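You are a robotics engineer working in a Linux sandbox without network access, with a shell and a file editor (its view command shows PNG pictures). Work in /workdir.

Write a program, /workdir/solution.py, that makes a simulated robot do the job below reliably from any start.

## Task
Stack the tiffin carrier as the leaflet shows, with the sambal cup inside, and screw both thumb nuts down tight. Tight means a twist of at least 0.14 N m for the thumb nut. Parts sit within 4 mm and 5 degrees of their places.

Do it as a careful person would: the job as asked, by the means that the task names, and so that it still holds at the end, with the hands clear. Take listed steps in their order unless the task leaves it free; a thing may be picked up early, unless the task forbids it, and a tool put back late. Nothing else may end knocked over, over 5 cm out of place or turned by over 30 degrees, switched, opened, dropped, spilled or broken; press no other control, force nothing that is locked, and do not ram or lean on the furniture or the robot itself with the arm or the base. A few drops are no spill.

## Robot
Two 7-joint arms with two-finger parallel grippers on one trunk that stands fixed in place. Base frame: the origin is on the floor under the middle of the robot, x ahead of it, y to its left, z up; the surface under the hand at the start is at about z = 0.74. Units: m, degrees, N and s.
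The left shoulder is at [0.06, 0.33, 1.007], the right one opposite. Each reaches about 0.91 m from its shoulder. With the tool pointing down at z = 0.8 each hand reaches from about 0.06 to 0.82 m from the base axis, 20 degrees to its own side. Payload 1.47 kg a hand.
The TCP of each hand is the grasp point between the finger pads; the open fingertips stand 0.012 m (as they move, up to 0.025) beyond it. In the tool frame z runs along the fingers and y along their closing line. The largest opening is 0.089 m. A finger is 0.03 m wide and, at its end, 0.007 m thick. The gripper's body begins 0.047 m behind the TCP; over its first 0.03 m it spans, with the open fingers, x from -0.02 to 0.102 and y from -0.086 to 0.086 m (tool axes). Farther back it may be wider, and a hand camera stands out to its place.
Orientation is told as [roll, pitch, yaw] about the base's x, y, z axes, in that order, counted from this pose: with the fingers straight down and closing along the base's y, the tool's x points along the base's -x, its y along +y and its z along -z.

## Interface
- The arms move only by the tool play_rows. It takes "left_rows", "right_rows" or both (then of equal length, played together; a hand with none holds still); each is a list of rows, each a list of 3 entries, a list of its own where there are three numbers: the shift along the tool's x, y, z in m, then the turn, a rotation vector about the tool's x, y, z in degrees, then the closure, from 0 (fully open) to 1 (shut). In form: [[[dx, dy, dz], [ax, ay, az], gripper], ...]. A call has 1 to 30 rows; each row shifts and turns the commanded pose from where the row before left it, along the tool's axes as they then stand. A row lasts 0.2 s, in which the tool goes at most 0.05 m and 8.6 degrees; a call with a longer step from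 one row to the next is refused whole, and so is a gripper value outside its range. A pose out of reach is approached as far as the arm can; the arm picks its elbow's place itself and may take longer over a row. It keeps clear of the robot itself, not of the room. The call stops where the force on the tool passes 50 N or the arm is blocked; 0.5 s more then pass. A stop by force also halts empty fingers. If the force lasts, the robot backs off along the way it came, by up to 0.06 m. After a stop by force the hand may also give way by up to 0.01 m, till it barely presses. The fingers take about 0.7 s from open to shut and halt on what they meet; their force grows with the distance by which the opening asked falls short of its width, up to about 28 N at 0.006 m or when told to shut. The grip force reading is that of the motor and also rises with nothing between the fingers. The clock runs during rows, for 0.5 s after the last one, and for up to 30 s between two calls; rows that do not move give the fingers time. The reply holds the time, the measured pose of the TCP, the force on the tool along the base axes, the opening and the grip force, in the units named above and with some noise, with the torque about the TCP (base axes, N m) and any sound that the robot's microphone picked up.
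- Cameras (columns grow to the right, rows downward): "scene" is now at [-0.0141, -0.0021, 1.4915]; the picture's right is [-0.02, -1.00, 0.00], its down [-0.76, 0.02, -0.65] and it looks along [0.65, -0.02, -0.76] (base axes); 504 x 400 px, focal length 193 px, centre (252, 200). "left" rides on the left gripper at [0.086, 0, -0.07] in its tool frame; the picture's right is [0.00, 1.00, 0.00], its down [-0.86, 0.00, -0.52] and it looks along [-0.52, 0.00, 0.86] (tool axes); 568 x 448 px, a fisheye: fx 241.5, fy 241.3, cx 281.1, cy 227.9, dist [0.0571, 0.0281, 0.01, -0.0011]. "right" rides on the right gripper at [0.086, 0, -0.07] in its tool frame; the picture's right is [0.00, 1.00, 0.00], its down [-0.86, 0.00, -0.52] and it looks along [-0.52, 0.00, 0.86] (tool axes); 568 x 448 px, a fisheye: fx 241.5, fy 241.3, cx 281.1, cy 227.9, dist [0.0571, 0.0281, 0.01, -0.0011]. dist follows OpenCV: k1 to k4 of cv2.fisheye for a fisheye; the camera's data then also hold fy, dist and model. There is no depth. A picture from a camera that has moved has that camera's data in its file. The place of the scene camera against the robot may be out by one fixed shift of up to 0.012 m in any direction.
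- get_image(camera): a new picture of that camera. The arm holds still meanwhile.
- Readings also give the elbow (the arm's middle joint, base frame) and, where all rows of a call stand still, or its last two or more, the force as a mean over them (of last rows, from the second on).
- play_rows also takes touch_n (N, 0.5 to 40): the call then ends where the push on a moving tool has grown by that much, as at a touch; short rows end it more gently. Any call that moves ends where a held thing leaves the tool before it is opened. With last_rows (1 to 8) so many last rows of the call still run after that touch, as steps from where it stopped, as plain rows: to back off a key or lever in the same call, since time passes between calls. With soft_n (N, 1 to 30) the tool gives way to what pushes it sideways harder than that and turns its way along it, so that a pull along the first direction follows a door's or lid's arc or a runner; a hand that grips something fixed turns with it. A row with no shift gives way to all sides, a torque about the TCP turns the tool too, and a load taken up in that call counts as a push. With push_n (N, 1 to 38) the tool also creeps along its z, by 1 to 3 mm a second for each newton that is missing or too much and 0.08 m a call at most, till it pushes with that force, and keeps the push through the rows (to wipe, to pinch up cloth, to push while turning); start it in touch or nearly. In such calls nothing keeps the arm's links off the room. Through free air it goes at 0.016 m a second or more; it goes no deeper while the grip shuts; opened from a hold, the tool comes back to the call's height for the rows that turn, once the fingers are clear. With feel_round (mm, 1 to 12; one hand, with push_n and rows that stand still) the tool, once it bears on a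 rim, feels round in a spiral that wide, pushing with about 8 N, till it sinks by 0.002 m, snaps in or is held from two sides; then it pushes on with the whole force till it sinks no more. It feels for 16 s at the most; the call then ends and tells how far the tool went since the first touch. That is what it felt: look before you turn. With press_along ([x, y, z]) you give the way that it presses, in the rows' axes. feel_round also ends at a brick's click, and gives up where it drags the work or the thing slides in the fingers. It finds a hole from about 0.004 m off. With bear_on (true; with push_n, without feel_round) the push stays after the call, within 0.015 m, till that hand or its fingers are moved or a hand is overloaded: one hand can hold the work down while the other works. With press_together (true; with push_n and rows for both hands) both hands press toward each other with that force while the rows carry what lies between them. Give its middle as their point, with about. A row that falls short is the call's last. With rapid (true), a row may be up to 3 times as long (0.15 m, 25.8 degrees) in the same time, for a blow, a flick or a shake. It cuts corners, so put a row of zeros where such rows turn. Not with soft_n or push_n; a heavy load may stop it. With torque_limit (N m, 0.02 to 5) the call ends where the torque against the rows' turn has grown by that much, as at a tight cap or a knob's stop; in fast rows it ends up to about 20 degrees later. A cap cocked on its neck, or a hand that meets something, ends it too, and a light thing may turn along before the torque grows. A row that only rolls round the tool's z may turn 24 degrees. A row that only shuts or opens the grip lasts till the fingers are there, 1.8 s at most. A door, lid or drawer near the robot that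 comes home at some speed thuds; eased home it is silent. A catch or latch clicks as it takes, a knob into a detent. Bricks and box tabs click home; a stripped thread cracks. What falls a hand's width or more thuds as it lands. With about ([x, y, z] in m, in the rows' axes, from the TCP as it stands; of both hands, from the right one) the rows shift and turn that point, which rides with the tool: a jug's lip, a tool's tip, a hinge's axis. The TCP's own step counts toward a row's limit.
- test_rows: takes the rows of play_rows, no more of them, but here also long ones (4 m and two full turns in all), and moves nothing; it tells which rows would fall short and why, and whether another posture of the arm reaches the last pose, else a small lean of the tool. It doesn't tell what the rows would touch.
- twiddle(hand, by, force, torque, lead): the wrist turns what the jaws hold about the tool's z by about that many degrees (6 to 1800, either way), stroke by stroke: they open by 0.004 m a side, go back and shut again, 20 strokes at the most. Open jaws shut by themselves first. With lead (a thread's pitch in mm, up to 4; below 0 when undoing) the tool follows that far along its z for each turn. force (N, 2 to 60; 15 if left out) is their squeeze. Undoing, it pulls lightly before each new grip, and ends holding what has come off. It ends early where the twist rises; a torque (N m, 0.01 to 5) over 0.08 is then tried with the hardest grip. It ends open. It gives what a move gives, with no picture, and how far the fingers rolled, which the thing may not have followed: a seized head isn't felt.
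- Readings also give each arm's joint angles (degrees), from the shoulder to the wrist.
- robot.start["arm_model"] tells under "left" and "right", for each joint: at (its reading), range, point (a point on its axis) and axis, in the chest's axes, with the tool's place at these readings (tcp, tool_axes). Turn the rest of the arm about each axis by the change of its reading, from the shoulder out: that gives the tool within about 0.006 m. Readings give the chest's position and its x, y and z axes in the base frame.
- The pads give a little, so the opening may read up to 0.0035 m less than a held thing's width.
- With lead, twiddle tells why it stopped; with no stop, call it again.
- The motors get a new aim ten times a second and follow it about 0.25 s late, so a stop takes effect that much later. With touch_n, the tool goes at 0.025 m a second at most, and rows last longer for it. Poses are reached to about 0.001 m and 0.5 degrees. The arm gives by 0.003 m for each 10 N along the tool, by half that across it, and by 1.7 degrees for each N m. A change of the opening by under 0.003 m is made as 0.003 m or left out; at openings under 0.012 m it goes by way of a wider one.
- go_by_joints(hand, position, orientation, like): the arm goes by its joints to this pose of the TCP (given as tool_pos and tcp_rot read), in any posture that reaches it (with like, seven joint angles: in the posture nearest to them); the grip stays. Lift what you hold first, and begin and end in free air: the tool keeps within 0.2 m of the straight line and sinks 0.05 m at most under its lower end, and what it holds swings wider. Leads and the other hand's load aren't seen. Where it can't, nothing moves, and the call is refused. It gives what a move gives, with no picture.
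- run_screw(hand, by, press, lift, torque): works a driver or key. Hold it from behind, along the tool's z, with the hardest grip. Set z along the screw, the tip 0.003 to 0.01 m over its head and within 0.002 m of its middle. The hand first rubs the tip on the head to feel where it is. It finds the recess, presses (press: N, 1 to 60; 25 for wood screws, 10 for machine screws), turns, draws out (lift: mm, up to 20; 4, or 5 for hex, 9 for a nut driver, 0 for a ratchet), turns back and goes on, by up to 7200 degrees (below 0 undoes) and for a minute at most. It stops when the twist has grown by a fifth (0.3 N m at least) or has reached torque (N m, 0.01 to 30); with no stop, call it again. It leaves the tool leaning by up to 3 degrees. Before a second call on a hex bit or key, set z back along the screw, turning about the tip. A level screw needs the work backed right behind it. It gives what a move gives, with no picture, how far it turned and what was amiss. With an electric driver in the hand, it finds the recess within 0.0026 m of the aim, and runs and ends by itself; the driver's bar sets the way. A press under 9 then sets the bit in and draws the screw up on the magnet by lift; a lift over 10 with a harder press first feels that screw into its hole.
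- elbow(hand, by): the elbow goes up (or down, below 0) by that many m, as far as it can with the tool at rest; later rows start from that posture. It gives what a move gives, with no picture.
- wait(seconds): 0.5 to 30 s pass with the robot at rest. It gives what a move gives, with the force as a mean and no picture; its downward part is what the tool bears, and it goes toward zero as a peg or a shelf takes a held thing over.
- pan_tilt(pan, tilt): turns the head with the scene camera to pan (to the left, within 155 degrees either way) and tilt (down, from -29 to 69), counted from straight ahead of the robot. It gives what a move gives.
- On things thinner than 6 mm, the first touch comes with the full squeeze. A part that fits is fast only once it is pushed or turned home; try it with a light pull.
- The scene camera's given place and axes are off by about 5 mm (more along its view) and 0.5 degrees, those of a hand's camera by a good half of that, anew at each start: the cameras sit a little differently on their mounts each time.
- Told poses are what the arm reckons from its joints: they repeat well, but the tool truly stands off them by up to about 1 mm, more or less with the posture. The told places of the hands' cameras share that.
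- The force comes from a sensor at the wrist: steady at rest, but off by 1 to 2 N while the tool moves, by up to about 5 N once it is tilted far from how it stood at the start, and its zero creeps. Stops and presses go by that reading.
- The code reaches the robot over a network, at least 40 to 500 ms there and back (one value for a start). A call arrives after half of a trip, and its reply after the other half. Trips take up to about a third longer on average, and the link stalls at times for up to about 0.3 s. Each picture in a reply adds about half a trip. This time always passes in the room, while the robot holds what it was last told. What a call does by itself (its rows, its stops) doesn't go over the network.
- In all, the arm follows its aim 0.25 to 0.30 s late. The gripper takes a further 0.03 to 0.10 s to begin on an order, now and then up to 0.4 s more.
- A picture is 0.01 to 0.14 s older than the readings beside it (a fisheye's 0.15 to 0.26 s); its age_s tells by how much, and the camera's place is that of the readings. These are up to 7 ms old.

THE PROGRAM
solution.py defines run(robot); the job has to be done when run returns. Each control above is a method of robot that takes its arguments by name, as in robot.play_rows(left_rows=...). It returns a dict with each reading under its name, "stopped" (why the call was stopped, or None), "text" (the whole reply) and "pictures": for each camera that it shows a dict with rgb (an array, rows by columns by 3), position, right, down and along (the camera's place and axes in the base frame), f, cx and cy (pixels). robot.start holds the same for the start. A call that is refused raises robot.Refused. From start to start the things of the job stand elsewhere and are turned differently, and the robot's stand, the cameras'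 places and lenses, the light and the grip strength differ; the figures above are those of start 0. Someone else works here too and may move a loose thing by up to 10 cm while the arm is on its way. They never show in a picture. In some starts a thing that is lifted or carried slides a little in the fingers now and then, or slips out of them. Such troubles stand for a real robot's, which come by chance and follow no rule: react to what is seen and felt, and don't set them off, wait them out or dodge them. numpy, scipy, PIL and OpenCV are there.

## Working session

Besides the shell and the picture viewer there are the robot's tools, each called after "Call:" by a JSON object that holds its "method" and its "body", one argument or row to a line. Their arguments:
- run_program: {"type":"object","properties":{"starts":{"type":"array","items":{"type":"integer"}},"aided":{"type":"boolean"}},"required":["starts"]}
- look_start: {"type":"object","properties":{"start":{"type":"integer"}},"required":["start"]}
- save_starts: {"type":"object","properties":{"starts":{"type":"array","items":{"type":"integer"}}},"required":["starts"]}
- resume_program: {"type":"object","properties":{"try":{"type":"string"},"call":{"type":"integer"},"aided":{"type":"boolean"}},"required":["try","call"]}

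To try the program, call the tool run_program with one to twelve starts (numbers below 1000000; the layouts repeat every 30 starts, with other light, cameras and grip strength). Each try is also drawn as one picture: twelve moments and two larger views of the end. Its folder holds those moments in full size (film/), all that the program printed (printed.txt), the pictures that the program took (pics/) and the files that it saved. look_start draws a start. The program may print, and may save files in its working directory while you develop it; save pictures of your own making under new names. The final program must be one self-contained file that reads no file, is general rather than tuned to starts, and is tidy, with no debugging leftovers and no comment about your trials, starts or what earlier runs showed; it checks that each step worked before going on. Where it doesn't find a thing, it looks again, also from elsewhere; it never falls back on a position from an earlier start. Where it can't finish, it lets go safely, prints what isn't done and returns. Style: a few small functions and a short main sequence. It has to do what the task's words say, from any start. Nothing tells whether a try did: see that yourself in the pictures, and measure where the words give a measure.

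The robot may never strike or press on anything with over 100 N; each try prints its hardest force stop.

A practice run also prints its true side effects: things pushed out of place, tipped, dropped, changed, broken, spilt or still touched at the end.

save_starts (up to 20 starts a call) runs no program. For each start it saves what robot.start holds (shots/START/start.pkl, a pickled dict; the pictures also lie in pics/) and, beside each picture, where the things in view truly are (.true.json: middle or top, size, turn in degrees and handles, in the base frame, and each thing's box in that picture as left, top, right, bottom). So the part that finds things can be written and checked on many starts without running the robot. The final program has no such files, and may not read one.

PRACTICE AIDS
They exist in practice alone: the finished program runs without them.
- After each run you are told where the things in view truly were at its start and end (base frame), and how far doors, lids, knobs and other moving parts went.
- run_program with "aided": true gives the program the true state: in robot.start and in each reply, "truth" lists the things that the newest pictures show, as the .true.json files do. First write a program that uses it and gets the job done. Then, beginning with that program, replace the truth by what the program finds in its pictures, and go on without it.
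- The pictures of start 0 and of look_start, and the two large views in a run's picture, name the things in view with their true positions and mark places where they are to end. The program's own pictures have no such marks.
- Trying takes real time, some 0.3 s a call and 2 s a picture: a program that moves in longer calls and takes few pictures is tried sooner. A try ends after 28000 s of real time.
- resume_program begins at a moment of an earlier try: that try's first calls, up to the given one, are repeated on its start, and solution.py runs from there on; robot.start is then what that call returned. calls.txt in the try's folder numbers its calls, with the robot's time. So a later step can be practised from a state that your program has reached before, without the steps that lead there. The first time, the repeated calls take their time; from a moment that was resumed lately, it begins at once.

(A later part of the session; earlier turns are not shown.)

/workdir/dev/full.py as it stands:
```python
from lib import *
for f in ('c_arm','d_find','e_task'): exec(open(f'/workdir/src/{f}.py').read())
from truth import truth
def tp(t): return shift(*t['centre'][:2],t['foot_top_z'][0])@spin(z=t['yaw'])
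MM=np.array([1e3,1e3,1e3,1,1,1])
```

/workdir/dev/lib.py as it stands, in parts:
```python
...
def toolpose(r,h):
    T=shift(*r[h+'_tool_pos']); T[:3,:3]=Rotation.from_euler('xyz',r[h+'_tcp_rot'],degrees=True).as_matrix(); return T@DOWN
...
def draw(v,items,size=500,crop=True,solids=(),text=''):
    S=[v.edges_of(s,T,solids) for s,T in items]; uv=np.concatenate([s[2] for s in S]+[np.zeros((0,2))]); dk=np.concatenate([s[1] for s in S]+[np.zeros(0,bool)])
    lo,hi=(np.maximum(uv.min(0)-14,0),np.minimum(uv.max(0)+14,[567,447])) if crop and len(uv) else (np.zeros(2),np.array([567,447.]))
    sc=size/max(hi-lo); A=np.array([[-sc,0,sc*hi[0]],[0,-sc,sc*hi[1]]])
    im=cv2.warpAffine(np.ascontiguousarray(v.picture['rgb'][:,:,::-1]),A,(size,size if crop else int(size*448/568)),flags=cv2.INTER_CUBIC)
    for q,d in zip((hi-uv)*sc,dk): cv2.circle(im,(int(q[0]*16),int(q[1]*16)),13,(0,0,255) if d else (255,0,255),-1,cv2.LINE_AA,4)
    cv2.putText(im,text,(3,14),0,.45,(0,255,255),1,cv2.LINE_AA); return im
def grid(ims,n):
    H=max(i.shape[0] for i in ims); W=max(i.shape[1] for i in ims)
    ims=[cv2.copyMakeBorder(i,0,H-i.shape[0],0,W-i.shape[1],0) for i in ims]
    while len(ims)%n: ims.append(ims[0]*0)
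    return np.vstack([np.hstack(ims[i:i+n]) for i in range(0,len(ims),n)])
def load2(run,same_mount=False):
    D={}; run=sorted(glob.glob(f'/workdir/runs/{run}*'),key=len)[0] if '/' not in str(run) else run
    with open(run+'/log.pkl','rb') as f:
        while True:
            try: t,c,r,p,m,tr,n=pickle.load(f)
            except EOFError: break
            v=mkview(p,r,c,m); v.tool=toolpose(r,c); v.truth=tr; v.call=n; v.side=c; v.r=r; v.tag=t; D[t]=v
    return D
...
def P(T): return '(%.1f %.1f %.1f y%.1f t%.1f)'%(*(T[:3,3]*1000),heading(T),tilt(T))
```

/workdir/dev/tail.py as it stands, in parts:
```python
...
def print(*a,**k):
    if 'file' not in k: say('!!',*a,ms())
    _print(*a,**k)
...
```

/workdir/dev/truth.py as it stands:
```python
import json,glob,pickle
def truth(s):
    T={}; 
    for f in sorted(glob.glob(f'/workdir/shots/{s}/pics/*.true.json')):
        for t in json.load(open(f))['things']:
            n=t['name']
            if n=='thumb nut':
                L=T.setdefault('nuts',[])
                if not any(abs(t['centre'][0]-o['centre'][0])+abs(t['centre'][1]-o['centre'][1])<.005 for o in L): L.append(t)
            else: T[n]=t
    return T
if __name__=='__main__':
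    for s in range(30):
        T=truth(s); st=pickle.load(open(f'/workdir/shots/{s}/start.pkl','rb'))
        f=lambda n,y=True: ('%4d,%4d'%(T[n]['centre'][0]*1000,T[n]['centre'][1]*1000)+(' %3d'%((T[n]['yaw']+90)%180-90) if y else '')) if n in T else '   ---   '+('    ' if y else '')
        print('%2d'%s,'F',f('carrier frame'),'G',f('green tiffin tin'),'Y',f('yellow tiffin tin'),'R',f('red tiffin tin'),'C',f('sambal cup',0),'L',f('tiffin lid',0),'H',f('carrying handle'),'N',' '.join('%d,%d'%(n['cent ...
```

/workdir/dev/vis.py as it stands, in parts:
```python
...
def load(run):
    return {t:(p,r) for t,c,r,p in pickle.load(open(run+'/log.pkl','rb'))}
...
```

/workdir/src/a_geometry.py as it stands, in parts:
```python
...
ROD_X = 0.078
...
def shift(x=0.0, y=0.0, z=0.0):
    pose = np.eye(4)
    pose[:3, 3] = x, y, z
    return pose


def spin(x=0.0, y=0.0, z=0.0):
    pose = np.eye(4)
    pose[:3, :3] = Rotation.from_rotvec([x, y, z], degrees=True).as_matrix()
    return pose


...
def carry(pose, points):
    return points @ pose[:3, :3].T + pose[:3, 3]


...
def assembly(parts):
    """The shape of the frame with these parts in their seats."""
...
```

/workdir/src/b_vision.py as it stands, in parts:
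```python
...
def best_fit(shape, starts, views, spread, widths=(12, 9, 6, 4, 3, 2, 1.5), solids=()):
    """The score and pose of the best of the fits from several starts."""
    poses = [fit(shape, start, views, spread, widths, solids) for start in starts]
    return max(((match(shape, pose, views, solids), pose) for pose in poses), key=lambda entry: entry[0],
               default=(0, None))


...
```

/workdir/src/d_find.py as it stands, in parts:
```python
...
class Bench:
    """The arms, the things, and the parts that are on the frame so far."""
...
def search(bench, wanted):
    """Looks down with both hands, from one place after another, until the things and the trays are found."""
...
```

Call:
{"method": "run_program", "body": {
  "starts": [252,253,254,255,256,257,258,259,260,261,262,263],
  "aided": true
}}

```text
start 252: the program ran to its end; ended at 1265 s after 704 calls; force stops 0; side effects: none; picture: runs/031_start252/film.png
truly, at the start (base frame, m): carrier frame middle [0.612, -0.063, 0.847], turned 57.0 degrees; green tiffin tin middle [0.663, -0.421, 0.773], turned 1.0 degrees; yellow tiffin tin middle [0.665, 0.295, 0.773], turned 0.0 degrees; red tiffin tin middle [0.665, 0.145, 0.773], turned 0.0 degrees; sambal cup middle [0.545, 0.22, 0.761], turned 180.0 degrees; tiffin lid middle [0.685, -0.277, 0.76], turned -179.0 degrees; carrying handle middle [0.529, -0.375, 0.769], turned 101.0 degrees; thumb nut middle [0.492, 0.389, 0.748], turned -70.0 degrees; thumb nut middle [0.516, 0.087, 0.752], turned -19.0 degrees; cream tray middle [0.631, -0.353, 0.747], turned -89.0 degrees; beige tray middle [0.63, 0.22, 0.747], turned -90.0 degrees
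truly, at the end (base frame, m): carrier frame middle [0.583, -0.037, 0.847], turned 56.0 degrees; green tiffin tin middle [0.584, -0.036, 0.774], turned 56.0 degrees; yellow tiffin tin middle [0.584, -0.038, 0.826], turned 56.0 degrees; red tiffin tin middle [0.584, -0.038, 0.878], turned 56.0 degrees; tiffin lid middle [0.584, -0.037, 0.917], turned -154.0 degrees; carrying handle middle [0.585, -0.037, 0.958], turned -124.0 degrees; thumb nut middle [0.627, 0.028, 0.946], turned 13.0 degrees; thumb nut middle [0.54, -0.102, 0.946], turned 158.0 degrees; cream tray middle [0.631, -0.353, 0.747], turned -89.0 degrees; beige tray middle [0.63, 0.22, 0.747], turned -90.0 degrees
Trouble: the first thumb nut does not go into its place
Trouble: the first thumb nut does not sit in its place
The carrier is stacked and both thumb nuts are tight.

start 253: the program ran to its end; ended at 1086 s after 505 calls; force stops 0; side effects: none; picture: runs/031_start253/film.png
truly, at the start (base frame, m): carrier frame middle [0.668, -0.008, 0.847], turned -86.0 degrees; green tiffin tin middle [0.71, -0.363, 0.773], turned -3.0 degrees; yellow tiffin tin middle [0.708, 0.34, 0.773], turned 3.0 degrees; red tiffin tin middle [0.715, 0.19, 0.773], turned 3.0 degrees; sambal cup middle [0.592, 0.26, 0.761], turned -177.0 degrees; tiffin lid middle [0.743, -0.222, 0.76], turned 177.0 degrees; carrying handle middle [0.59, -0.268, 0.769], turned -93.0 degrees; thumb nut middle [0.578, 0.344, 0.752], turned -177.0 degrees; thumb nut middle [0.586, 0.174, 0.752], turned -177.0 degrees; beige tray middle [0.677, 0.264, 0.747], turned -87.0 degrees; hall door lever middle [0.189, 0.622, 1.021], turned to -0.0 degrees (shut 0.0, open 40.0)
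truly, at the end (base frame, m): carrier frame middle [0.596, 0.006, 0.847], turned -114.0 degrees; green tiffin tin middle [0.596, 0.007, 0.774], turned 66.0 degrees; yellow tiffin tin middle [0.596, 0.007, 0.826], turned 66.0 degrees; red tiffin tin middle [0.596, 0.005, 0.878], turned -115.0 degrees; tiffin lid middle [0.596, 0.005, 0.917], turned -144.0 degrees; carrying handle middle [0.598, 0.006, 0.958], turned -114.0 degrees; thumb nut middle [0.564, -0.065, 0.946], turned 96.0 degrees; thumb nut middle [0.628, 0.077, 0.946], turned -114.0 degrees; beige tray middle [0.677, 0.264, 0.747], turned -87.0 degrees; cream tray middle [0.684, -0.293, 0.747], turned -93.0 degrees; hall door lever middle [0.189, 0.622, 1.021], turned to -0.0 degrees (shut 0.0, open 40.0)
truly, parts that move: hall door lever turns from 0 (shut) to 40 (open) degrees: -0 at the start, -0 to -0 on the way, -0 at the end
The carrier is stacked and both thumb nuts are tight.

start 254: the program ran to its end; ended at 1074 s after 477 calls; force stops 0; side effects: none; picture: runs/031_start254/film.png
truly, at the start (base frame, m): carrier frame middle [0.7, -0.104, 0.847], turned -177.0 degrees; green tiffin tin middle [0.737, -0.423, 0.773], turned 2.0 degrees; yellow tiffin tin middle [0.715, 0.295, 0.773], turned 0.0 degrees; red tiffin tin middle [0.715, 0.145, 0.773], turned 0.0 degrees; sambal cup middle [0.595, 0.22, 0.761], turned 180.0 degrees; tiffin lid middle [0.757, -0.28, 0.76], turned -178.0 degrees; carrying handle middle [0.609, -0.339, 0.769], turned -88.0 degrees; thumb nut middle [0.585, 0.305, 0.752], turned 180.0 degrees; thumb nut middle [0.585, 0.135, 0.752], turned 180.0 degrees; beige tray middle [0.68, 0.22, 0.747], turned -90.0 degrees; hall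 door lever middle [0.189, 0.572, 1.021], turned to -0.0 degrees (shut 0.0, open 40.0)
truly, at the end (base frame, m): carrier frame middle [0.589, -0.028, 0.847], turned -127.0 degrees; green tiffin tin middle [0.588, -0.028, 0.774], turned 53.0 degrees; yellow tiffin tin middle [0.59, -0.028, 0.826], turned 53.0 degrees; red tiffin tin middle [0.59, -0.028, 0.878], turned 53.0 degrees; tiffin lid middle [0.59, -0.027, 0.917], turned -157.0 degrees; carrying handle middle [0.591, -0.028, 0.958], turned 53.0 degrees; thumb nut middle [0.636, 0.034, 0.946], turned -155.0 degrees; thumb nut middle [0.542, -0.09, 0.946], turned -4.0 degrees; beige tray middle [0.68, 0.22, 0.747], turned -90.0 degrees; cream tray middle [0.705, -0.356, 0.747], turned -88.0 degrees; hall door lever middle [0.189, 0.572, 1.021], turned to -0.0 degrees (shut 0.0, open 40.0)
truly, parts that move: hall door lever turns from 0 (shut) to 40 (open) degrees: -0 at the start, -0 to -0 on the way, -0 at the end
The carrier is stacked and both thumb nuts are tight.

start 255: the program ran to its end; ended at 1278 s after 576 calls; force stops 0; side effects: none; picture: runs/031_start255/film.png
truly, at the start (base frame, m): carrier frame middle [0.67, -0.072, 0.847], turned -174.0 degrees; green tiffin tin middle [0.677, -0.415, 0.773], turned -1.0 degrees; yellow tiffin tin middle [0.66, 0.286, 0.773], turned 2.0 degrees; red tiffin tin middle [0.667, 0.136, 0.773], turned 2.0 degrees; sambal cup middle [0.544, 0.206, 0.761], turned -178.0 degrees; tiffin lid middle [0.704, -0.272, 0.76], turned 179.0 degrees; carrying handle middle [0.553, -0.325, 0.769], turned -91.0 degrees; thumb nut middle [0.572, 0.39, 0.748], turned -60.0 degrees; thumb nut middle [0.537, 0.121, 0.752], turned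 -178.0 degrees; beige tray middle [0.629, 0.21, 0.747], turned -88.0 degrees; cream tray middle [0.648, -0.346, 0.747], turned -91.0 degrees
truly, at the end (base frame, m): carrier frame middle [0.569, -0.038, 0.847], turned -136.0 degrees; green tiffin tin middle [0.57, -0.037, 0.774], turned 45.0 degrees; yellow tiffin tin middle [0.568, -0.038, 0.826], turned 45.0 degrees; red tiffin tin middle [0.57, -0.037, 0.878], turned 44.0 degrees; tiffin lid middle [0.569, -0.037, 0.917], turned -166.0 degrees; carrying handle middle [0.569, -0.037, 0.958], turned -136.0 degrees; thumb nut middle [0.513, -0.092, 0.946], turned -151.0 degrees; thumb nut middle [0.625, 0.017, 0.946], turned -124.0 degrees; beige tray middle [0.629, 0.21, 0.747], turned -88.0 degrees; cream tray middle [0.648, -0.346, 0.747], turned -91.0 degrees
Trouble: the fingers do not go round the yellow tin
Trouble: the yellow tin does not sit in its place
The carrier is stacked and both thumb nuts are tight.

start 256: the program ran to its end; ended at 977 s after 437 calls; force stops 0; side effects: none; picture: runs/031_start256/film.png
truly, at the start (base frame, m): carrier frame middle [0.599, 0.1, 0.847], turned 103.0 degrees; green tiffin tin middle [0.66, -0.268, 0.773], turned 0.0 degrees; yellow tiffin tin middle [0.664, 0.447, 0.773], turned -2.0 degrees; red tiffin tin middle [0.659, 0.297, 0.773], turned -2.0 degrees; sambal cup middle [0.542, 0.376, 0.761], turned 178.0 degrees; tiffin lid middle [0.685, -0.125, 0.76], turned 180.0 degrees; carrying handle middle [0.535, -0.18, 0.769], turned -90.0 degrees; thumb nut middle [0.534, 0.461, 0.752], turned 178.0 degrees; thumb nut middle [0.535, 0.26, 0.752], turned 175.0 degrees; cream tray middle [0.63, -0.2, 0.747], turned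 -90.0 degrees; beige tray middle [0.627, 0.373, 0.747], turned -92.0 degrees
truly, at the end (base frame, m): carrier frame middle [0.566, 0.065, 0.847], turned 99.0 degrees; green tiffin tin middle [0.566, 0.064, 0.774], turned -81.0 degrees; yellow tiffin tin middle [0.567, 0.064, 0.826], turned -81.0 degrees; red tiffin tin middle [0.566, 0.064, 0.878], turned -82.0 degrees; tiffin lid middle [0.566, 0.064, 0.917], turned 158.0 degrees; carrying handle middle [0.565, 0.064, 0.958], turned -81.0 degrees; thumb nut middle [0.577, -0.012, 0.946], turned 129.0 degrees; thumb nut middle [0.554, 0.142, 0.946], turned 35.0 degrees; beige tray middle [0.627, 0.373, 0.747], turned -92.0 degrees; cream tray middle [0.63, -0.2, 0.747], turned -90.0 degrees
The carrier is stacked and both thumb nuts are tight.

start 257: the program ran to its end; ended at 1131 s after 499 calls; force stops 0; side effects: none; picture: runs/031_start257/film.png
truly, at the start (base frame, m): carrier frame middle [0.651, -0.027, 0.847], turned -25.0 degrees; green tiffin tin middle [0.727, -0.364, 0.773], turned -1.0 degrees; yellow tiffin tin middle [0.71, 0.341, 0.773], turned -5.0 degrees; red tiffin tin middle [0.698, 0.191, 0.773], turned -5.0 degrees; sambal cup middle [0.584, 0.276, 0.761], turned 175.0 degrees; tiffin lid middle [0.755, -0.222, 0.76], turned 179.0 degrees; carrying handle middle [0.604, -0.273, 0.769], turned -91.0 degrees; thumb nut middle [0.581, 0.361, 0.752], turned 175.0 degrees; thumb nut middle [0.54, 0.148, 0.752], turned 0.0 degrees; cream tray middle [0.699, -0.295, 0.747], turned -91.0 degrees; beige tray middle [0.669, 0.269, 0.747], turned -95.0 degrees
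truly, at the end (base frame, m): carrier frame middle [0.603, 0.003, 0.847], turned 53.0 degrees; green tiffin tin middle [0.604, 0.002, 0.774], turned 53.0 degrees; yellow tiffin tin middle [0.603, 0.004, 0.826], turned 53.0 degrees; red tiffin tin middle [0.604, 0.002, 0.878], turned 53.0 degrees; tiffin lid middle [0.604, 0.001, 0.917], turned -157.0 degrees; carrying handle middle [0.603, 0.001, 0.958], turned -127.0 degrees; thumb nut middle [0.65, 0.065, 0.946], turned -158.0 degrees; thumb nut middle [0.556, -0.059, 0.946], turned -52.0 degrees; beige tray middle [0.669, 0.269, 0.747], turned -95.0 degrees; cream tray middle [0.699, -0.295, 0.747], turned -91.0 degrees
truly, parts that move: hall door lever turns from 0 (shut) to 40 (open) degrees: -0 at the start, -0 to -0 on the way, -0 at the end
The carrier is stacked and both thumb nuts are tight.

start 258: the program ran to its end; ended at 1047 s after 477 calls; force stops 0; side effects: none; picture: runs/031_start258/film.png
truly, at the start (base frame, m): carrier frame middle [0.601, 0.079, 0.847], turned 154.0 degrees; green tiffin tin middle [0.66, -0.268, 0.773], turned 0.0 degrees; yellow tiffin tin middle [0.653, 0.439, 0.773], turned 7.0 degrees; red tiffin tin middle [0.671, 0.29, 0.773], turned 7.0 degrees; sambal cup middle [0.543, 0.35, 0.761], turned -173.0 degrees; tiffin lid middle [0.685, -0.125, 0.76], turned 180.0 degrees; carrying handle middle [0.535, -0.18, 0.769], turned -90.0 degrees; thumb nut middle [0.523, 0.433, 0.752], turned -173.0 degrees; thumb nut middle [0.543, 0.264, 0.752], turned -173.0 degrees; cream tray middle [0.63, -0.2, 0.747], turned -90.0 degrees
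truly, at the end (base frame, m): carrier frame middle [0.559, 0.076, 0.847], turned 154.0 degrees; green tiffin tin middle [0.56, 0.076, 0.774], turned -27.0 degrees; yellow tiffin tin middle [0.56, 0.076, 0.826], turned -26.0 degrees; red tiffin tin middle [0.56, 0.076, 0.878], turned -26.0 degrees; tiffin lid middle [0.559, 0.076, 0.917], turned -147.0 degrees; carrying handle middle [0.559, 0.076, 0.958], turned 154.0 degrees; thumb nut middle [0.629, 0.041, 0.946], turned 153.0 degrees; thumb nut middle [0.489, 0.111, 0.946], turned 154.0 degrees; beige tray middle [0.627, 0.36, 0.747], turned -83.0 degrees; cream tray middle [0.63, -0.2, 0.747], turned -90.0 degrees
The carrier is stacked and both thumb nuts are tight.

start 259: the program ran to its end; ended at 1156 s after 555 calls; force stops 0; side effects: none; picture: runs/031_start259/film.png
truly, at the start (base frame, m): carrier frame middle [0.595, 0.015, 0.847], turned -98.0 degrees; green tiffin tin middle [0.61, -0.318, 0.773], turned 0.0 degrees; yellow tiffin tin middle [0.606, 0.384, 0.773], turned 1.0 degrees; red tiffin tin middle [0.609, 0.234, 0.773], turned 1.0 degrees; sambal cup middle [0.488, 0.307, 0.761], turned -179.0 degrees; tiffin lid middle [0.635, -0.175, 0.76], turned 180.0 degrees; carrying handle middle [0.485, -0.23, 0.769], turned -90.0 degrees; thumb nut middle [0.476, 0.392, 0.752], turned -179.0 degrees; thumb nut middle [0.479, 0.222, 0.752], turned -179.0 degrees; beige tray middle [0.573, 0.309, 0.747], turned -89.0 degrees; cream tray middle [0.58, -0.25, 0.747], turned -90.0 degrees; tiffin leaflet middle [0.891, 0.251, 0.873], turned -109.0 degrees
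truly, at the end (base frame, m): carrier frame middle [0.595, 0.016, 0.847], turned -97.0 degrees; green tiffin tin middle [0.594, 0.017, 0.774], turned 83.0 degrees; yellow tiffin tin middle [0.595, 0.016, 0.826], turned 82.0 degrees; red tiffin tin middle [0.596, 0.016, 0.878], turned 83.0 degrees; tiffin lid middle [0.595, 0.016, 0.917], turned 173.0 degrees; carrying handle middle [0.595, 0.015, 0.958], turned -97.0 degrees; thumb nut middle [0.585, -0.061, 0.946], turned 113.0 degrees; thumb nut middle [0.605, 0.094, 0.946], turned 112.0 degrees; beige tray middle [0.573, 0.309, 0.747], turned -89.0 degrees; cream tray middle [0.58, -0.25, 0.747], turned -90.0 degrees
The carrier is stacked and both thumb nuts are tight.

start 260: the program ran to its end; ended at 1137 s after 445 calls; force stops 0; side effects: none; picture: runs/031_start260/film.png
truly, at the start (base frame, m): carrier frame middle [0.608, 0.084, 0.847], turned 148.0 degrees; green tiffin tin middle [0.662, -0.271, 0.773], turned 1.0 degrees; yellow tiffin tin middle [0.675, 0.448, 0.773], turned 0.0 degrees; red tiffin tin middle [0.674, 0.298, 0.773], turned 0.0 degrees; sambal cup middle [0.555, 0.373, 0.761], turned 180.0 degrees; tiffin lid middle [0.684, -0.128, 0.76], turned -179.0 degrees; carrying handle middle [0.535, -0.186, 0.769], turned -89.0 degrees; thumb nut middle [0.545, 0.458, 0.752], turned 180.0 degrees; thumb nut middle [0.544, 0.288, 0.752], turned 180.0 degrees; beige tray middle [0.64, 0.373, 0.747], turned -90.0 degrees; cream tray middle [0.63, -0.204, 0.747], turned -89.0 degrees
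truly, at the end (base frame, m): carrier frame middle [0.563, 0.077, 0.847], turned 149.0 degrees; green tiffin tin middle [0.563, 0.077, 0.774], turned -31.0 degrees; yellow tiffin tin middle [0.564, 0.078, 0.826], turned -31.0 degrees; red tiffin tin middle [0.564, 0.077, 0.878], turned -31.0 degrees; tiffin lid middle [0.564, 0.076, 0.917], turned -152.0 degrees; carrying handle middle [0.564, 0.078, 0.958], turned 149.0 degrees; thumb nut middle [0.63, 0.037, 0.946], turned 140.0 degrees; thumb nut middle [0.496, 0.117, 0.946], turned 149.0 degrees; cream tray middle [0.63, -0.204, 0.747], turned -89.0 degrees; beige tray middle [0.64, 0.373, 0.747], turned -90.0 degrees
Trouble: the first thumb nut does not get tight
The carrier is stacked and both thumb nuts are tight.

start 261: the program ran to its end; ended at 1131 s after 481 calls; force stops 0; side effects: none; picture: runs/031_start261/film.png
truly, at the start (base frame, m): carrier frame middle [0.757, -0.014, 0.847], turned 131.0 degrees; green tiffin tin middle [0.76, -0.368, 0.773], turned 0.0 degrees; yellow tiffin tin middle [0.76, 0.348, 0.773], turned -3.0 degrees; red tiffin tin middle [0.752, 0.198, 0.773], turned -3.0 degrees; sambal cup middle [0.636, 0.279, 0.761], turned 177.0 degrees; tiffin lid middle [0.755, -0.228, 0.76], turned -91.0 degrees; carrying handle middle [0.635, -0.28, 0.769], turned -90.0 degrees; thumb nut middle [0.63, 0.365, 0.752], turned 177.0 degrees; thumb nut middle [0.602, 0.148, 0.752], turned 79.0 degrees; hall door lever middle [0.239, 0.622, 1.021], turned to -0.0 degrees (shut 0.0, open 40.0); cream tray middle [0.73, -0.3, 0.747], turned -90.0 degrees
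truly, at the end (base frame, m): carrier frame middle [0.637, 0.009, 0.847], turned 63.0 degrees; green tiffin tin middle [0.637, 0.008, 0.774], turned 63.0 degrees; yellow tiffin tin middle [0.638, 0.008, 0.826], turned 62.0 degrees; red tiffin tin middle [0.637, 0.009, 0.878], turned 62.0 degrees; tiffin lid middle [0.638, 0.009, 0.917], turned -59.0 degrees; carrying handle middle [0.638, 0.009, 0.958], turned -117.0 degrees; thumb nut middle [0.673, 0.078, 0.946], turned -163.0 degrees; thumb nut middle [0.601, -0.061, 0.946], turned -96.0 degrees; beige tray middle [0.721, 0.275, 0.747], turned -93.0 degrees; hall door lever middle [0.239, 0.622, 1.021], turned to -0.0 degrees (shut 0.0, open 40.0); cream tray middle [0.73, -0.3, 0.747], turned -90.0 degrees
truly, parts that move: hall door lever turns from 0 (shut) to 40 (open) degrees: -0 at the start, -0 to -0 on the way, -0 at the end
The carrier is stacked and both thumb nuts are tight.

start 262: the program ran to its end; ended at 1648 s after 740 calls; force stops 2, the hardest at 62 N; side effects: none; picture: runs/031_start262/film.png
truly, at the start (base frame, m): carrier frame middle [0.646, 0.014, 0.847], turned -22.0 degrees; green tiffin tin middle [0.667, -0.32, 0.773], turned 0.0 degrees; yellow tiffin tin middle [0.661, 0.391, 0.773], turned 5.0 degrees; red tiffin tin middle [0.674, 0.242, 0.773], turned 5.0 degrees; sambal cup middle [0.548, 0.306, 0.761], turned -175.0 degrees; tiffin lid middle [0.692, -0.177, 0.76], turned 180.0 degrees; carrying handle middle [0.542, -0.232, 0.769], turned -90.0 degrees; thumb nut middle [0.531, 0.39, 0.752], turned -175.0 degrees; thumb nut middle [0.546, 0.22, 0.752], turned -175.0 degrees; beige tray middle [0.633, 0.314, 0.747], turned -85.0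 degrees; cream tray middle [0.637, -0.252, 0.747], turned -90.0 degrees
truly, at the end (base frame, m): carrier frame middle [0.552, 0.058, 0.847], turned -25.0 degrees; green tiffin tin middle [0.553, 0.058, 0.774], turned -25.0 degrees; yellow tiffin tin middle [0.551, 0.058, 0.826], turned -24.0 degrees; red tiffin tin middle [0.553, 0.058, 0.878], turned -24.0 degrees; tiffin lid middle [0.553, 0.059, 0.917], turned -114.0 degrees; carrying handle middle [0.552, 0.058, 0.958], turned 156.0 degrees; thumb nut middle [0.623, 0.025, 0.946], turned 158.0 degrees; thumb nut middle [0.481, 0.09, 0.952], turned 157.0 degrees; cream tray middle [0.637, -0.252, 0.747], turned -90.0 degrees; beige tray middle [0.633, 0.314, 0.747], turned -85.0 degrees
Trouble: the first thumb nut does not sit in its place
Trouble: the carrier is not where it was seen
Trouble: stopped in row 9 (left hand): the force on the tool passed its limit at 61 N (the readings are from after the stop) (hand on the other arm); the commanded pose is now the measured one
Trouble: the carrier is not where it was seen
Trouble: row 1 steps farther than a row can; nothing moved
Trouble: the carrier is not where it was seen
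Trouble: row 1 steps farther than a row can; nothing moved
Trouble: the carrier is not where it was seen
Trouble: the first thumb nut does not sit in its place
Trouble: row 1 steps farther than a row can; nothing moved
Trouble: the carrier is not where it was seen
Trouble: stopped in row 9 (right hand): the force on the tool passed its limit at 62 N (the readings are from after the stop) (hand on the other arm); the commanded pose is now the measured one
Trouble: the carrier is not where it was seen
Trouble: the first thumb nut does not sit in its place
Trouble: the first thumb nut is not screwed down
Not done: tighten the first thumb nut

start 263: the program ran to its end; ended at 1052 s after 523 calls; force stops 0; side effects: none; picture: runs/031_start263/film.png
truly, at the start (base frame, m): carrier frame middle [0.673, 0.013, 0.847], turned 176.0 degrees; green tiffin tin middle [0.693, -0.319, 0.773], turned 2.0 degrees; yellow tiffin tin middle [0.664, 0.383, 0.773], turned 4.0 degrees; red tiffin tin middle [0.673, 0.233, 0.773], turned 4.0 degrees; sambal cup middle [0.549, 0.3, 0.761], turned -176.0 degrees; tiffin lid middle [0.713, -0.175, 0.76], turned -178.0 degrees; carrying handle middle [0.565, -0.236, 0.769], turned -88.0 degrees; thumb nut middle [0.533, 0.384, 0.752], turned -176.0 degrees; thumb nut middle [0.544, 0.215, 0.752], turned -176.0 degrees; beige tray middle [0.634, 0.306, 0.747], turned -86.0 degrees; cream tray middle [0.661, -0.252, 0.747], turned -88.0 degrees
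truly, at the end (base frame, m): carrier frame middle [0.555, 0.049, 0.847], turned 179.0 degrees; green tiffin tin middle [0.557, 0.049, 0.774], turned -1.0 degrees; yellow tiffin tin middle [0.556, 0.049, 0.826], turned -1.0 degrees; red tiffin tin middle [0.556, 0.049, 0.878], turned -1.0 degrees; tiffin lid middle [0.555, 0.049, 0.917], turned -151.0 degrees; carrying handle middle [0.556, 0.049, 0.958], turned 179.0 degrees; thumb nut middle [0.633, 0.048, 0.946], turned 163.0 degrees; thumb nut middle [0.477, 0.05, 0.946], turned 165.0 degrees; beige tray middle [0.634, 0.306, 0.747], turned -86.0 degrees; cream tray middle [0.661, -0.252, 0.747], turned -88.0 degrees
The carrier is stacked and both thumb nuts are tight.
```

```bash
cd /workdir; sed -n '/took handle/,$p' runs/031_start262/dev.txt | cut -c1-190 | grep -v 'found tray' | head -90
```

```text
#270  took handle right (0.0 -0.0 51.0 y180.0 t0.0) 0.0169
#273  inhand 48hand [-0.4  0.3 -0.3 -0.9  0.5 -0.2] err(0.5 -1.3 -0.5 y-0.6) [0.7]
#278  inhand 49hand [ 0.2 -0.6  0.5 -0.7 -0.1  0.4] err(0.0 0.0 1.2 y-0.3) [0.68]
#278  inject handle [-0.7 -1.4]
#282  lower True [ 0.2  0.8  0.9  0.   0.3 -0.1] [-0.4 -0.2  0.5]
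#292  inspect 51insp right (555.5 55.6 740.0 y155.0 t0.0) err(1.5 -0.4 0.0 y-0.0) [0.27, 0.46]
#292 seated handle [-0.4  0.9 -0.5 -0.1 -0.1  0. ] [0.66] t 482.5
#300  inspect 53insp left (554.3 56.0 740.0 y155.6 t0.0) err(0.3 0.0 0.0 y0.6) [0.28, 0.25]
#303  see first thumb nut 54take (546.7 220.3 744.0 y5.6 t0.0) err(0.7 0.3 0.0 y0.0) [0.7]
#307  see first thumb nut 55take (547.4 220.2 744.0 y5.3 t0.0) err(1.4 0.2 0.0 y0.0) [0.78]
#312  took first thumb nut left (0.0 -0.0 29.7 y180.0 t0.0) 0.0281
#315  inhand 56hand [-1.6  0.3 -2.3  0.  -0.3  0. ] err(-0.3 0.1 -2.8 y0.0) [0.64]
#320  inhand 57hand [-0.1 -0.   0.2 -0.  -0.1  0. ] err(-0.4 0.2 -1.8 y0.0) [0.54]
#320  inject first thumb nut [ 0.8 -1.8]
#327  lower False [ 0.  -0.1 23.3  0.   0.   0.2] [ 0.1 -0.4 -0.1]
#329  inhand 58hand [ 0.2 -0.   0.2 -0.  -0.1 -0. ] err(-0.8 -1.1 -1.8 y0.0) [0.51]
#336  lower False [-0.5  0.2 22.  -0.   0.   0.2] [ 0.3 -0.5 -0.2]
#338  inhand 59hand [-0.1 -0.  -0.1 -0.  -0.1 -0. ] err(0.5 -0.2 -1.6 y0.0) [0.52]
#345  lower False [-0.6  0.5 23.4 -0.   0.2  0.2] [ 0.1 -1.   0.1]
#347  inhand 60hand [ 0.2  0.   0.1 -0.  -0.1 -0. ] err(-0.2 -0.2 -1.5 y0.0) [0.51]
#354  lower False [ 0.  -0.  22.5  0.3 -0.2  0.2] [ 0.2 -0.5 -0.2]
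#356  inhand 61hand [ 0.8 -0.1  0.8 -0.1 -0.3  0. ] err(0.9 -1.0 -1.4 y0.0) [0.5]
#363  lower False [-0.1 -0.1 22.4  0.   0.5  0.2] [ 0.2 -0.4  0. ]
#365  inhand 62hand [-0.6  0.1 -0.5 -0.  -0.   0. ] err(-0.3 -0.8 -1.0 y0.0) [0.55]
#372  lower False [-0.2  0.2 22.7 -0.1 -0.1  0.2] [ 0.  -0.5  0.2]
#374  inhand 63hand [-0.3 -0.  -0.5 -0.1 -0.1 -0. ] err(0.4 -0.4 -1.7 y0.0) [0.5]
#377  lower True [-0.3  0.2  3.4  0.2  0.3  0.2] [-2.9  0.7 -1.1]
#387  inspect 65insp left (550.3 58.4 740.0 y155.8 t0.0) err(-0.7 0.4 0.0 y0.8) [0.29, 0.29]
#387 !! Trouble: the first thumb nut does not sit in its place [0.29]
#395  inspect 67insp right (551.2 58.2 740.0 y155.3 t0.0) err(0.2 0.2 0.0 y0.3) [0.34, 0.35]
#395 seated first thumb nut [-2.   1.4  1.4  1.1 -1.4  0. ] [0.29] t 620.7
#422  found frame (552.4 58.1 739.5 y155.2 t0.0) err(1.4 0.1 -0.5 y0.2)
#422  found second thumb nut (531.7 397.3 741.8 y-0.0 t0.0) err(0.7 7.3 -2.2 y0.0)
#429 !! Trouble: the carrier is not where it was seen [0.25, 0.26]
#437  inspect 79insp right (550.0 58.0 740.0 y155.1 t0.0) err(-1.0 0.0 0.0 y0.1) [0.36, 0.36]
#437 seated first thumb nut [-2.5  1.5  1.4  0.6 -1.3  0. ] [0.28] t 758.7
#439 !! Trouble: stopped in row 9 (left hand): the force on the tool passed its limit at 61 N (the readings are from after the stop) (hand on the other arm); the commanded pose is now the me
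#462  found frame (551.7 57.7 738.8 y154.6 t0.0) err(0.7 -0.3 -1.2 y-0.4)
#462  found second thumb nut (531.7 397.3 741.8 y-0.0 t0.0) err(0.7 7.3 -2.2 y0.0)
#470 !! Trouble: the carrier is not where it was seen [0.26, 0.26]
#478  inspect 89insp right (550.3 58.2 740.0 y155.0 t0.0) err(-0.7 0.2 0.0 y0.0) [0.35, 0.35]
#478 seated first thumb nut [-2.5  1.7  1.2  0.4 -1.2 -0. ] [0.31] t 883.5
#485 !! Trouble: row 1 steps farther than a row can; nothing moved []
#515  found frame (552.4 58.0 738.8 y155.2 t0.0) err(1.4 0.0 -1.2 y0.2)
#515  found second thumb nut (531.7 397.3 741.8 y-0.0 t0.0) err(0.7 7.3 -2.2 y0.0)
#522 !! Trouble: the carrier is not where it was seen [0.26, 0.27]
#530  inspect 101insp right (550.6 58.2 740.0 y155.5 t0.0) err(-0.4 0.2 0.0 y0.5) [0.34, 0.34]
#530 seated first thumb nut [-2.   1.4  1.4  0.6 -1.3  0. ] [0.29] t 1003.3
#537 !! Trouble: row 1 steps farther than a row can; nothing moved []
#563  found frame (551.8 57.8 738.6 y154.6 t0.0) err(0.8 -0.2 -1.4 y-0.4)
#563  found second thumb nut (531.7 397.3 741.8 y-0.0 t0.0) err(0.7 7.3 -2.2 y0.0)
#571 !! Trouble: the carrier is not where it was seen [0.26, 0.26]
#579  inspect 111insp right (550.6 57.7 740.0 y154.8 t0.0) err(-0.4 -0.3 0.0 y-0.2) [0.36, 0.37]
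#579 !! Trouble: the first thumb nut does not sit in its place [0.22]
#586 !! Trouble: row 1 steps farther than a row can; nothing moved []
#616  found frame (552.3 58.0 739.0 y155.2 t0.0) err(1.3 0.0 -1.0 y0.2)
#616  found second thumb nut (531.7 397.3 741.8 y-0.0 t0.0) err(0.7 7.3 -2.2 y0.0)
#623 !! Trouble: the carrier is not where it was seen [0.27, 0.28]
#631  inspect 123insp right (550.9 58.0 740.0 y155.2 t0.0) err(-0.1 -0.0 0.0 y0.2) [0.36, 0.36]
#631 seated first thumb nut [-1.7  1.8  1.3  0.6 -1.1 -0. ] [0.3] t 1274.1
#633 !! Trouble: stopped in row 9 (right hand): the force on the tool passed its limit at 62 N (the readings are from after the stop) (hand on the other arm); the commanded pose is now the m
#656  found frame (551.6 57.9 738.7 y154.8 t0.0) err(0.6 -0.1 -1.3 y-0.2)
#656  found second thumb nut (531.7 397.3 741.8 y-0.0 t0.0) err(0.7 7.3 -2.2 y0.0)
#664 !! Trouble: the carrier is not where it was seen [0.25, 0.25]
#672  inspect 133insp right (551.5 58.0 740.0 y155.3 t0.0) err(0.5 0.0 0.0 y0.3) [0.31, 0.32]
#672 !! Trouble: the first thumb nut does not sit in its place [0.25]
#672 !! Trouble: the first thumb nut is not screwed down []
#680  inspect 135insp left (551.1 57.6 740.0 y155.0 t0.0) err(0.1 -0.4 0.0 y-0.0) [0.4, 0.31]
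#683  see second thumb nut 136take (531.4 390.0 744.0 y5.3 t0.0) err(0.4 -0.0 0.0 y0.0) [0.84]
#687  see second thumb nut 137take (532.1 389.6 744.0 y5.3 t0.0) err(1.1 -0.4 0.0 y0.0) [0.8]
#693  took second thumb nut left (0.0 -0.0 29.7 y180.0 t0.0) 0.0281
#696  inhand 138hand [-1.6 -0.1 -2.7  0.  -0.2  0. ] err(-0.0 -0.6 -3.1 y0.0) [0.65]
#701  inhand 139hand [ 0.4 -0.   0.2  0.1 -0.2  0. ] err(0.5 -0.9 -2.4 y0.0) [0.55]
#701  inject second thumb nut [-0.6  1.9]
#705  lower True [ 0.9 -0.7 -2.6  0.1 -0.1  0.3] [ 0.4 -3.3  0.7]
#715  inspect 141insp left (551.3 58.3 740.0 y154.5 t0.0) err(0.3 0.3 0.0 y-0.5) [0.32, 0.36]
#715 seated second thumb nut [ 0.2 -0.8 -2.8 -0.9 -0.  -0. ] [0.53] t 1450.3
#732  turned 0.19813333333333333
#739  inspect 143insp left (553.0 57.4 740.0 y154.6 t0.0) err(1.0 -0.6 0.0 y-0.4) [0.35, 0.38]
#739 seated second thumb nut [ 0.6 -0.7 -3.  -0.7 -1.3  0. ] [0.52] t 1640.4
#740 !! Not done: tighten the first thumb nut []
```

```bash
cd /workdir && for r in runs/031*; do echo -n "$(basename $r): "; awk '/inject/{printf "%s %s %s %s %s ",$3,$(NF-2),$(NF-1),$NF,""} /lower False/{printf "x"} /lower True/{printf "o "}' $r/dev.txt; echo; done
```

```text
031_start252: o o o o o handle [ 1.5 -0.3]  o first [ 0.9 -1.8]  xxxxxxxxxxxxxxxxxxxxxxo second nut [1.6 1.2]  xxxxo 
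031_start253: o o o o o handle handle [0.8 1.2]  xxo first nut [-1.8 -0.9]  o second nut [-1.2 -1.6]  xxxxxxo 
031_start254: o o o o o handle handle [1.3 0.7]  o first nut [2. 0.1]  xxxxo second nut [1.3 1.5]  xo 
031_start255: o xxxxxxo o o o handle handle [-0.4 -1.4]  o first nut [1.3 1.5]  xxxxo second nut [-1. 1.7]  o 
031_start256: o o o o o handle [1.1 1. ]  o first [ 0.6 -1.9]  xo second nut [-1.9 0.6]  o 
031_start257: o xo o o o handle [ 0.2 -1.5]  o first [-1.7 -1. ]  o second [ 0.6 -1.9]  xxxxxxo 
031_start258: o o o o o handle handle [-0.2 1.5]  xxo first [ 0.8 -1.8]  xo second nut [-0.8 -1.8]  xxxo 
031_start259: o o o o o handle handle [-0.3 -1.5]  o first nut [1.2 1.6]  xxxxxxxxxxxxo second [ 2. -0.]  xxxxo 
031_start260: o o o o o handle [1.1 1. ]  o first nut [-1.5 -1.3]  o second nut [-1.7 -1.1]  o 
031_start261: o o xo o o handle handle [1.5 0.2]  o first nut [-1.8 -0.8]  xxxo second [ 1.5 -1.4]  xo 
031_start262: o o o o o handle handle [-0.7 -1.4]  o first [ 0.8 -1.8]  xxxxxxo second nut [-0.6 1.9]  o 
031_start263: o o o o o handle handle [1.5 0.1]  o first [-0.3 -2. ]  xxxxxxo second [ 1.1 -1.6]  xxxxxxo 
```

```bash
cd /workdir/dev && cat > t38.py <<'EOF'
from full import *
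import re,os
rows=[]
for run in sorted(glob.glob('/workdir/runs/031_*')):
    D={}
    with open(run+'/log.pkl','rb') as f:
        while True:
            try: t,c,r,p,m,tr,n=pickle.load(f); D[t]=(toolpose(r,c),tr,n)
            except EOFError: break
    T={int(l.split()[0]):l for l in open(run+'/trace.txt') if l[0].isdigit()}
    for l in open(run+'/dev.txt'):
        if ' took ' in l: name=re.search(r'took (.*) (left|right)',l).group(1); H=[];F=[];seq=[]
        if ' inhand ' in l and 'nut' in name:
            tool,tr,n0=D[l.split()[2]]
            nut=min((t for t in tr if t['name'].startswith('thumb')),key=lambda t:np.linalg.norm(t['centre']-tool[:3,3]))
            fr=[t for t in tr if t['name'].startswith('carrier')]
            if fr and tool[2,3]>.95: H.append(np.linalg.inv(tool)@np.r_[nut['centre'],1]); F.append(fr[0])
        if ' lower ' in l and 'nut' in name:
            n=int(l.split()[0][1:]); ks=[k for k in range(n0,n+1) if 'touch_n' in T[k]]
            g=lambda k,c:np.array(eval(re.search(' '+c+r'=(\[[^]]*\])',T[k]).group(1)))
            tool=toolpose({'a_tool_pos':g(ks[0]-1,'p'),'a_tcp_rot':g(ks[0]-1,'r')},'a')
            p=tool@np.mean(H[-3:],0); f=tp(F[-1]); rods=carry(f,np.array([[ROD_X,0,0],[-ROD_X,0,0]]))
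            d=min((p[:2]-r[:2] for r in rods),key=np.linalg.norm)*1e3
            z=[round((g(k,'p')[2]-tool[2,3]+p[2]-.952)*1e3,1) for k in ks]
            rows.append((np.hypot(*d),'True' in l,z,run[-3:],d.round(1)))
R=np.array([(r,ok) for r,ok,*_ in rows])
for lo in np.arange(0,5,.5):
    m=(R[:,0]>=lo)&(R[:,0]<lo+.5); print(lo,int(R[m,1].sum()),'/',m.sum())
for r in rows:
    if r[1] or r[0]<1.6: print('%.1f'%r[0],*r[1:])
EOF
python3 t38.py | cut -c1-120 | sed 's/np.float64//g'; cat sl.py | head -20
```

```text
0.0 3 / 3
0.5 9 / 11
1.0 3 / 10
1.5 5 / 17
2.0 4 / 16
2.5 0 / 18
3.0 0 / 12
3.5 0 / 11
4.0 0 / 6
4.5 0 / 5
0.7 False [(6.9), (7.8), (7.3)] 252 [0.4 0.6]
1.2 False [(8.8), (8.1), (8.8)] 252 [1.2 0.2]
1.3 False [(8.4), (8.7), (8.6)] 252 [ 0.8 -1.1]
1.6 False [(8.5), (8.3), (8.0)] 252 [ 1.3 -0.9]
0.5 True [(-0.5)] 252 [0.4 0.1]
1.1 False [(7.8), (7.7), (7.6)] 252 [0.9 0.7]
0.6 True [(-0.4)] 252 [-0.5  0.3]
1.1 True [(-0.5)] 253 [-1.1 -0.1]
1.3 False [(7.9), (7.8), (7.9)] 253 [-1.2 -0.4]
1.0 False [(7.5), (7.6), (7.5)] 253 [ 0.6 -0.8]
0.6 True [(7.5), (-0.3)] 253 [-0.6 -0.1]
0.8 True [(7.5), (9.3), (-0.7)] 254 [0.7 0.3]
1.5 False [(8.2), (8.7), (8.5)] 254 [ 1.4 -0.6]
0.7 True [(-0.3)] 254 [0.4 0.5]
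0.8 True [(-0.1)] 255 [-0.1 -0.8]
1.9 True [(7.8), (6.8), (-0.5)] 255 [-1.2  1.4]
1.6 True [(-0.8)] 256 [-0.1 -1.6]
2.3 True [(-1.1)] 256 [-2.3  0.1]
1.4 True [(7.7), (-0.7)] 257 [-1.  -0.9]
0.7 True [(-0.4)] 257 [0.7 0.1]
1.6 True [(0.1)] 258 [-1.3 -0.9]
1.6 True [(-0.5)] 258 [-1.6 -0.2]
0.5 False [(8.3), (8.2), (8.2)] 259 [0.5 0.2]
0.9 True [(-0.4)] 259 [-0.4  0.8]
1.1 False [(7.8), (7.8), (7.7)] 259 [1.  0.5]
0.4 True [(-0.5)] 259 [-0.3 -0.3]
2.3 True [(8.7), (8.1), (-0.2)] 260 [-1.3 -1.9]
1.1 True [(-0.9)] 260 [-1.1  0.1]
0.3 True [(-0.9)] 261 [-0.3 -0. ]
0.8 True [(-0.7)] 261 [ 0.2 -0.8]
1.6 False [(7.9), (7.9), (8.0)] 262 [ 0.6 -1.5]
0.8 True [(5.9)] 262 [0.5 0.6]
2.3 True [(8.2), (-0.2)] 262 [-1.   2.1]
1.2 False [(7.9), (7.9), (7.9)] 263 [ 0.6 -1.1]
1.7 True [(-0.6)] 263 [-1.7 -0. ]
2.0 True [(-1.7)] 263 [ 2. -0.]
from lib import *
D=load2(sys.argv[1])
if len(sys.argv)<3: print([(k,v.call) for k,v in D.items()]); sys.exit()
cv2.imwrite('/workdir/view/a.png',grid([raw(D[k],float(sys.argv[3])) for k in sys.argv[2].split(',')],int(sys.argv[4])))
```

```bash
cd /workdir && sed -n '/see yellow/,/seated yellow/p' runs/031_start255/dev.txt | grep -v found | cut -c1-150; sed -n '/seated first/,/see second/p' runs/031_start260/dev.txt | cut -c1-150; grep -A1 twiddle runs/031_start260/trace.txt | grep -v '^--' | sed -E "s/n=0 \{.*\} t=/t=/; s/J=.*e=\[[^]]*\]//" | cut -c1-200 | paste - - | cut -c1-280 | head -8; cd dev; cat > t39.py <<'EOF'
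from full import *
D=load2('031_start262'); b=Bench(type('R',(),{'start':{}})())
A=assembly(b.parts+[b.nuts[0]]); ims=[]
f=shift(.551,.058,.74)@spin(z=155)
for tags in (['64insp','65insp'],['66insp','67insp']):
    V=[D[t] for t in tags]; s,p=best_fit(A,[f],V,[.005,.005,0,0,0,3]); print(s,P(p))
    ims+=[draw(v,[(A,p)],480,text=v.tag) for v in V]
cv2.imwrite('../view/a.png',grid(ims,2))
EOF
python3 t39.py
```

```text
#107  see yellow tin 20take (659.9 288.3 744.0 y2.2 t0.0) err(-0.1 2.3 0.0 y0.2) [0.63]
#111  see yellow tin 21take (659.9 287.7 744.0 y2.4 t0.0) err(-0.1 1.7 0.0 y0.4) [0.75]
#115 !! Trouble: the fingers do not go round the yellow tin []
#126  inspect 23insp left (569.7 -40.1 740.0 y46.7 t0.0) err(0.7 0.9 0.0 y-0.3) [0.6, 0.27]
#126 !! Trouble: the yellow tin does not sit in its place [-0.04]
#132  hue 26 (665.4 138.6 743.7 y2.3 t0.0)
#132  hue nan (629.7 292.7 742.8 y3.1 t0.0)
#138  hue 25 (664.2 137.1 743.5 y2.2 t0.0)
#138  hue nan (628.9 291.7 742.6 y3.3 t0.0)
#144  hue 24 (664.2 137.1 743.5 y2.2 t0.0)
#144  hue nan (630.6 292.5 744.1 y2.8 t0.0)
#151  hue 48 (630.1 291.4 743.2 y2.9 t0.0)
#151  hue 24 (664.2 137.1 743.5 y2.2 t0.0)
#155  see yellow tin 32take (630.3 292.8 744.0 y3.0 t0.0) err(0.3 1.8 0.0 y-0.0) [0.66]
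#159  see yellow tin 33take (629.6 292.8 744.0 y3.2 t0.0) err(-0.4 1.8 0.0 y0.2) [0.72]
#165  took yellow tin left (0.0 60.5 52.7 y180.0 t0.0) 0.0063
#168  inhand 34hand [-0.5  1.5 -1.2  0.2  0.2 -0.5] err(-0.9 1.4 -0.7 y-0.2) [0.68, 0.69]
#173  inhand 35hand [ 0.3 -0.1 -3.6  0.1  0.1 -1.3] err(-0.7 0.8 -0.9 y0.2) [0.85, 0.85]
#179  lower False [ -1.7   1.4 128.9   0.2   0.1  -0.3] [ 0.3  0.1 -1.9]
#181  inhand 36hand [ 1.9  0.  -4.3 -0.  -1.1 -4. ] err(0.2 1.2 0.5 y-0.5) [0.86, 0.86]
#187  lower False [ -0.9   0.4 127.8   0.1   0.   -0.2] [ 0.1  0.  -2. ]
#189  inhand 37hand [-0.6 -0.2  0.3 -0.2  0.9 -0.1] err(-0.5 0.2 -0.1 y0.4) [0.87, 0.87]
#196  lower False [ -0.3   0.  129.3   0.2  -0.2  -0.1] [-0.1 -0.4 -1.1]
#198  inhand 38hand [-3.9 -0.6  1.6 -1.1  5.2 -0.6] err(-1.5 -1.5 7.6 y0.1) [0.87, 0.87]
#205  lower False [ -0.    1.  130.4   0.3  -0.2  -0.2] [ 0.   0.2 -1.2]
#207  inhand 39hand [-2.3  0.   0.6 -0.2  2.3 -0.9] err(-0.9 0.2 1.5 y-0.4) [0.87, 0.86]
#214  lower False [  0.8   1.7 128.1   0.5  -0.2  -0.1] [ 0.   0.3 -2. ]
#216  inhand 40hand [-0.7  0.   0.3 -0.1  0.7 -0.3] err(-0.9 1.2 -0.4 y0.3) [0.89, 0.89]
#223  lower False [ -0.2   0.4 127.6  -0.    0.2   0. ] [-0.2 -0.3 -1.8]
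#225  inhand 41hand [-0.7 -0.1  0.3 -0.2  0.7 -0.2] err(-0.3 0.4 0.9 y-0.4) [0.89, 0.89]
#228  lower True [-0.7  0.6 -0.7 -0.1  0.2  0. ] [-0.5  0.2  0.1]
#239  inspect 43insp left (569.4 -37.9 740.0 y45.5 t0.0) err(0.4 0.1 0.0 y-0.5) [0.26, 0.54]
#239 seated yellow tin [ 0.2  0.3 -1.3  0.2 -0.3  1.1] [0.63] t 457.6
#335 seated first thumb nut [-0.5 -0.3 -1.8 -1.3 -0.5  0. ] [0.52] t 613.6
#350 !! Trouble: the first thumb nut does not get tight []
#360  inspect 61insp left (561.7 77.2 740.0 y149.1 t0.0) err(-0.3 -0.8 0.0 y0.1) [0.28, 0.31]
#360 seated first thumb nut [ 0.2 -0.3 -2.3 -0.6 -1.2  0. ] [0.43] t 809.3
#370  turned 0.1981111111111111
#377  inspect 63insp left (561.8 78.2 740.0 y148.8 t0.0) err(-0.2 0.2 0.0 y-0.2) [0.28, 0.31]
#377 seated first thumb nut [-0.1  0.8 -2.1 -1.1 -0.6  0. ] [0.44] t 853.7
#384  inspect 65insp left (561.8 77.3 740.0 y148.8 t0.0) err(-0.2 -0.7 0.0 y-0.2) [0.46, 0.39]
#387  see second thumb nut 66take (545.2 458.1 744.0 y-0.1 t0.0) err(0.2 0.1 0.0 y0.0) [0.86]
343 twiddle l t=681.5 p=[0.4953, 0.1155, 0.9713] r=[-0.2, -0.6, 89.0] F=[0.6, 0.0, -0.3] T=[0.0, 0.1, 0.0] o=0.042 g=0.1  	      | fingers rolled: 720.0 | strokes: 6
346 twiddle l t=733.8 p=[0.4956, 0.1165, 0.9696] r=[0.5, 0.0, 89.6] F=[0.6, -0.2, -0.5] T=[0.03, 0.1, -0.01] o=0.042 g=0.1  	      | fingers rolled: 720.0 | strokes: 6
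350 twiddle l t=795.5 p=[0.4949, 0.118, 0.9682] r=[-0.7, 0.8, 118.8] F=[0.7, -0.3, -0.1] T=[0.06, 0.12, 0.0] o=0.042 g=0.0  it turns too hard, or the strokes slip, at about 0.23 N m	      | fingers rolled: 679.0 | strokes: 7 | stopped: it turns too hard, or the strokes slip, at a
367 twiddle l t=840.3 p=[0.4949, 0.1175, 0.9668] r=[0.4, -0.4, 72.7] F=[1.0, 0.0, -0.3] T=[0.0, 0.16, -0.01] o=0.0423 g=0.0  the twist at the wrist rose to the torque asked for	      | fingers rolled: 1.0 | strokes: 2 | stopped: the twist at the wrist rose to the torque asked for
426 twiddle l t=999.2 p=[0.629, 0.0372, 0.9725] r=[-1.0, -0.5, 88.6] F=[0.9, 0.2, -0.8] T=[-0.03, 0.12, 0.0] o=0.0417 g=0.1  	      | fingers rolled: 720.0 | strokes: 6
430 twiddle l t=1052.9 p=[0.6295, 0.0375, 0.9696] r=[0.2, -0.8, 88.7] F=[1.1, 0.0, -0.6] T=[0.01, 0.15, 0.01] o=0.0417 g=0.0  	      | fingers rolled: 720.0 | strokes: 6
434 twiddle l t=1113.9 p=[0.6303, 0.0376, 0.9692] r=[0.5, -0.1, 150.0] F=[0.8, -0.1, -0.6] T=[0.02, 0.13, 0.01] o=0.042 g=0.0  the twist at the wrist rose to the torque asked for	      | fingers rolled: 682.0 | strokes: 7 | stopped: the twist at the wrist rose to the torque asked
0.27806130263051754 (550.1 58.4 740.0 y155.8 t0.0)
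0.33210534778244116 (550.3 57.5 740.0 y155.0 t0.0)
```

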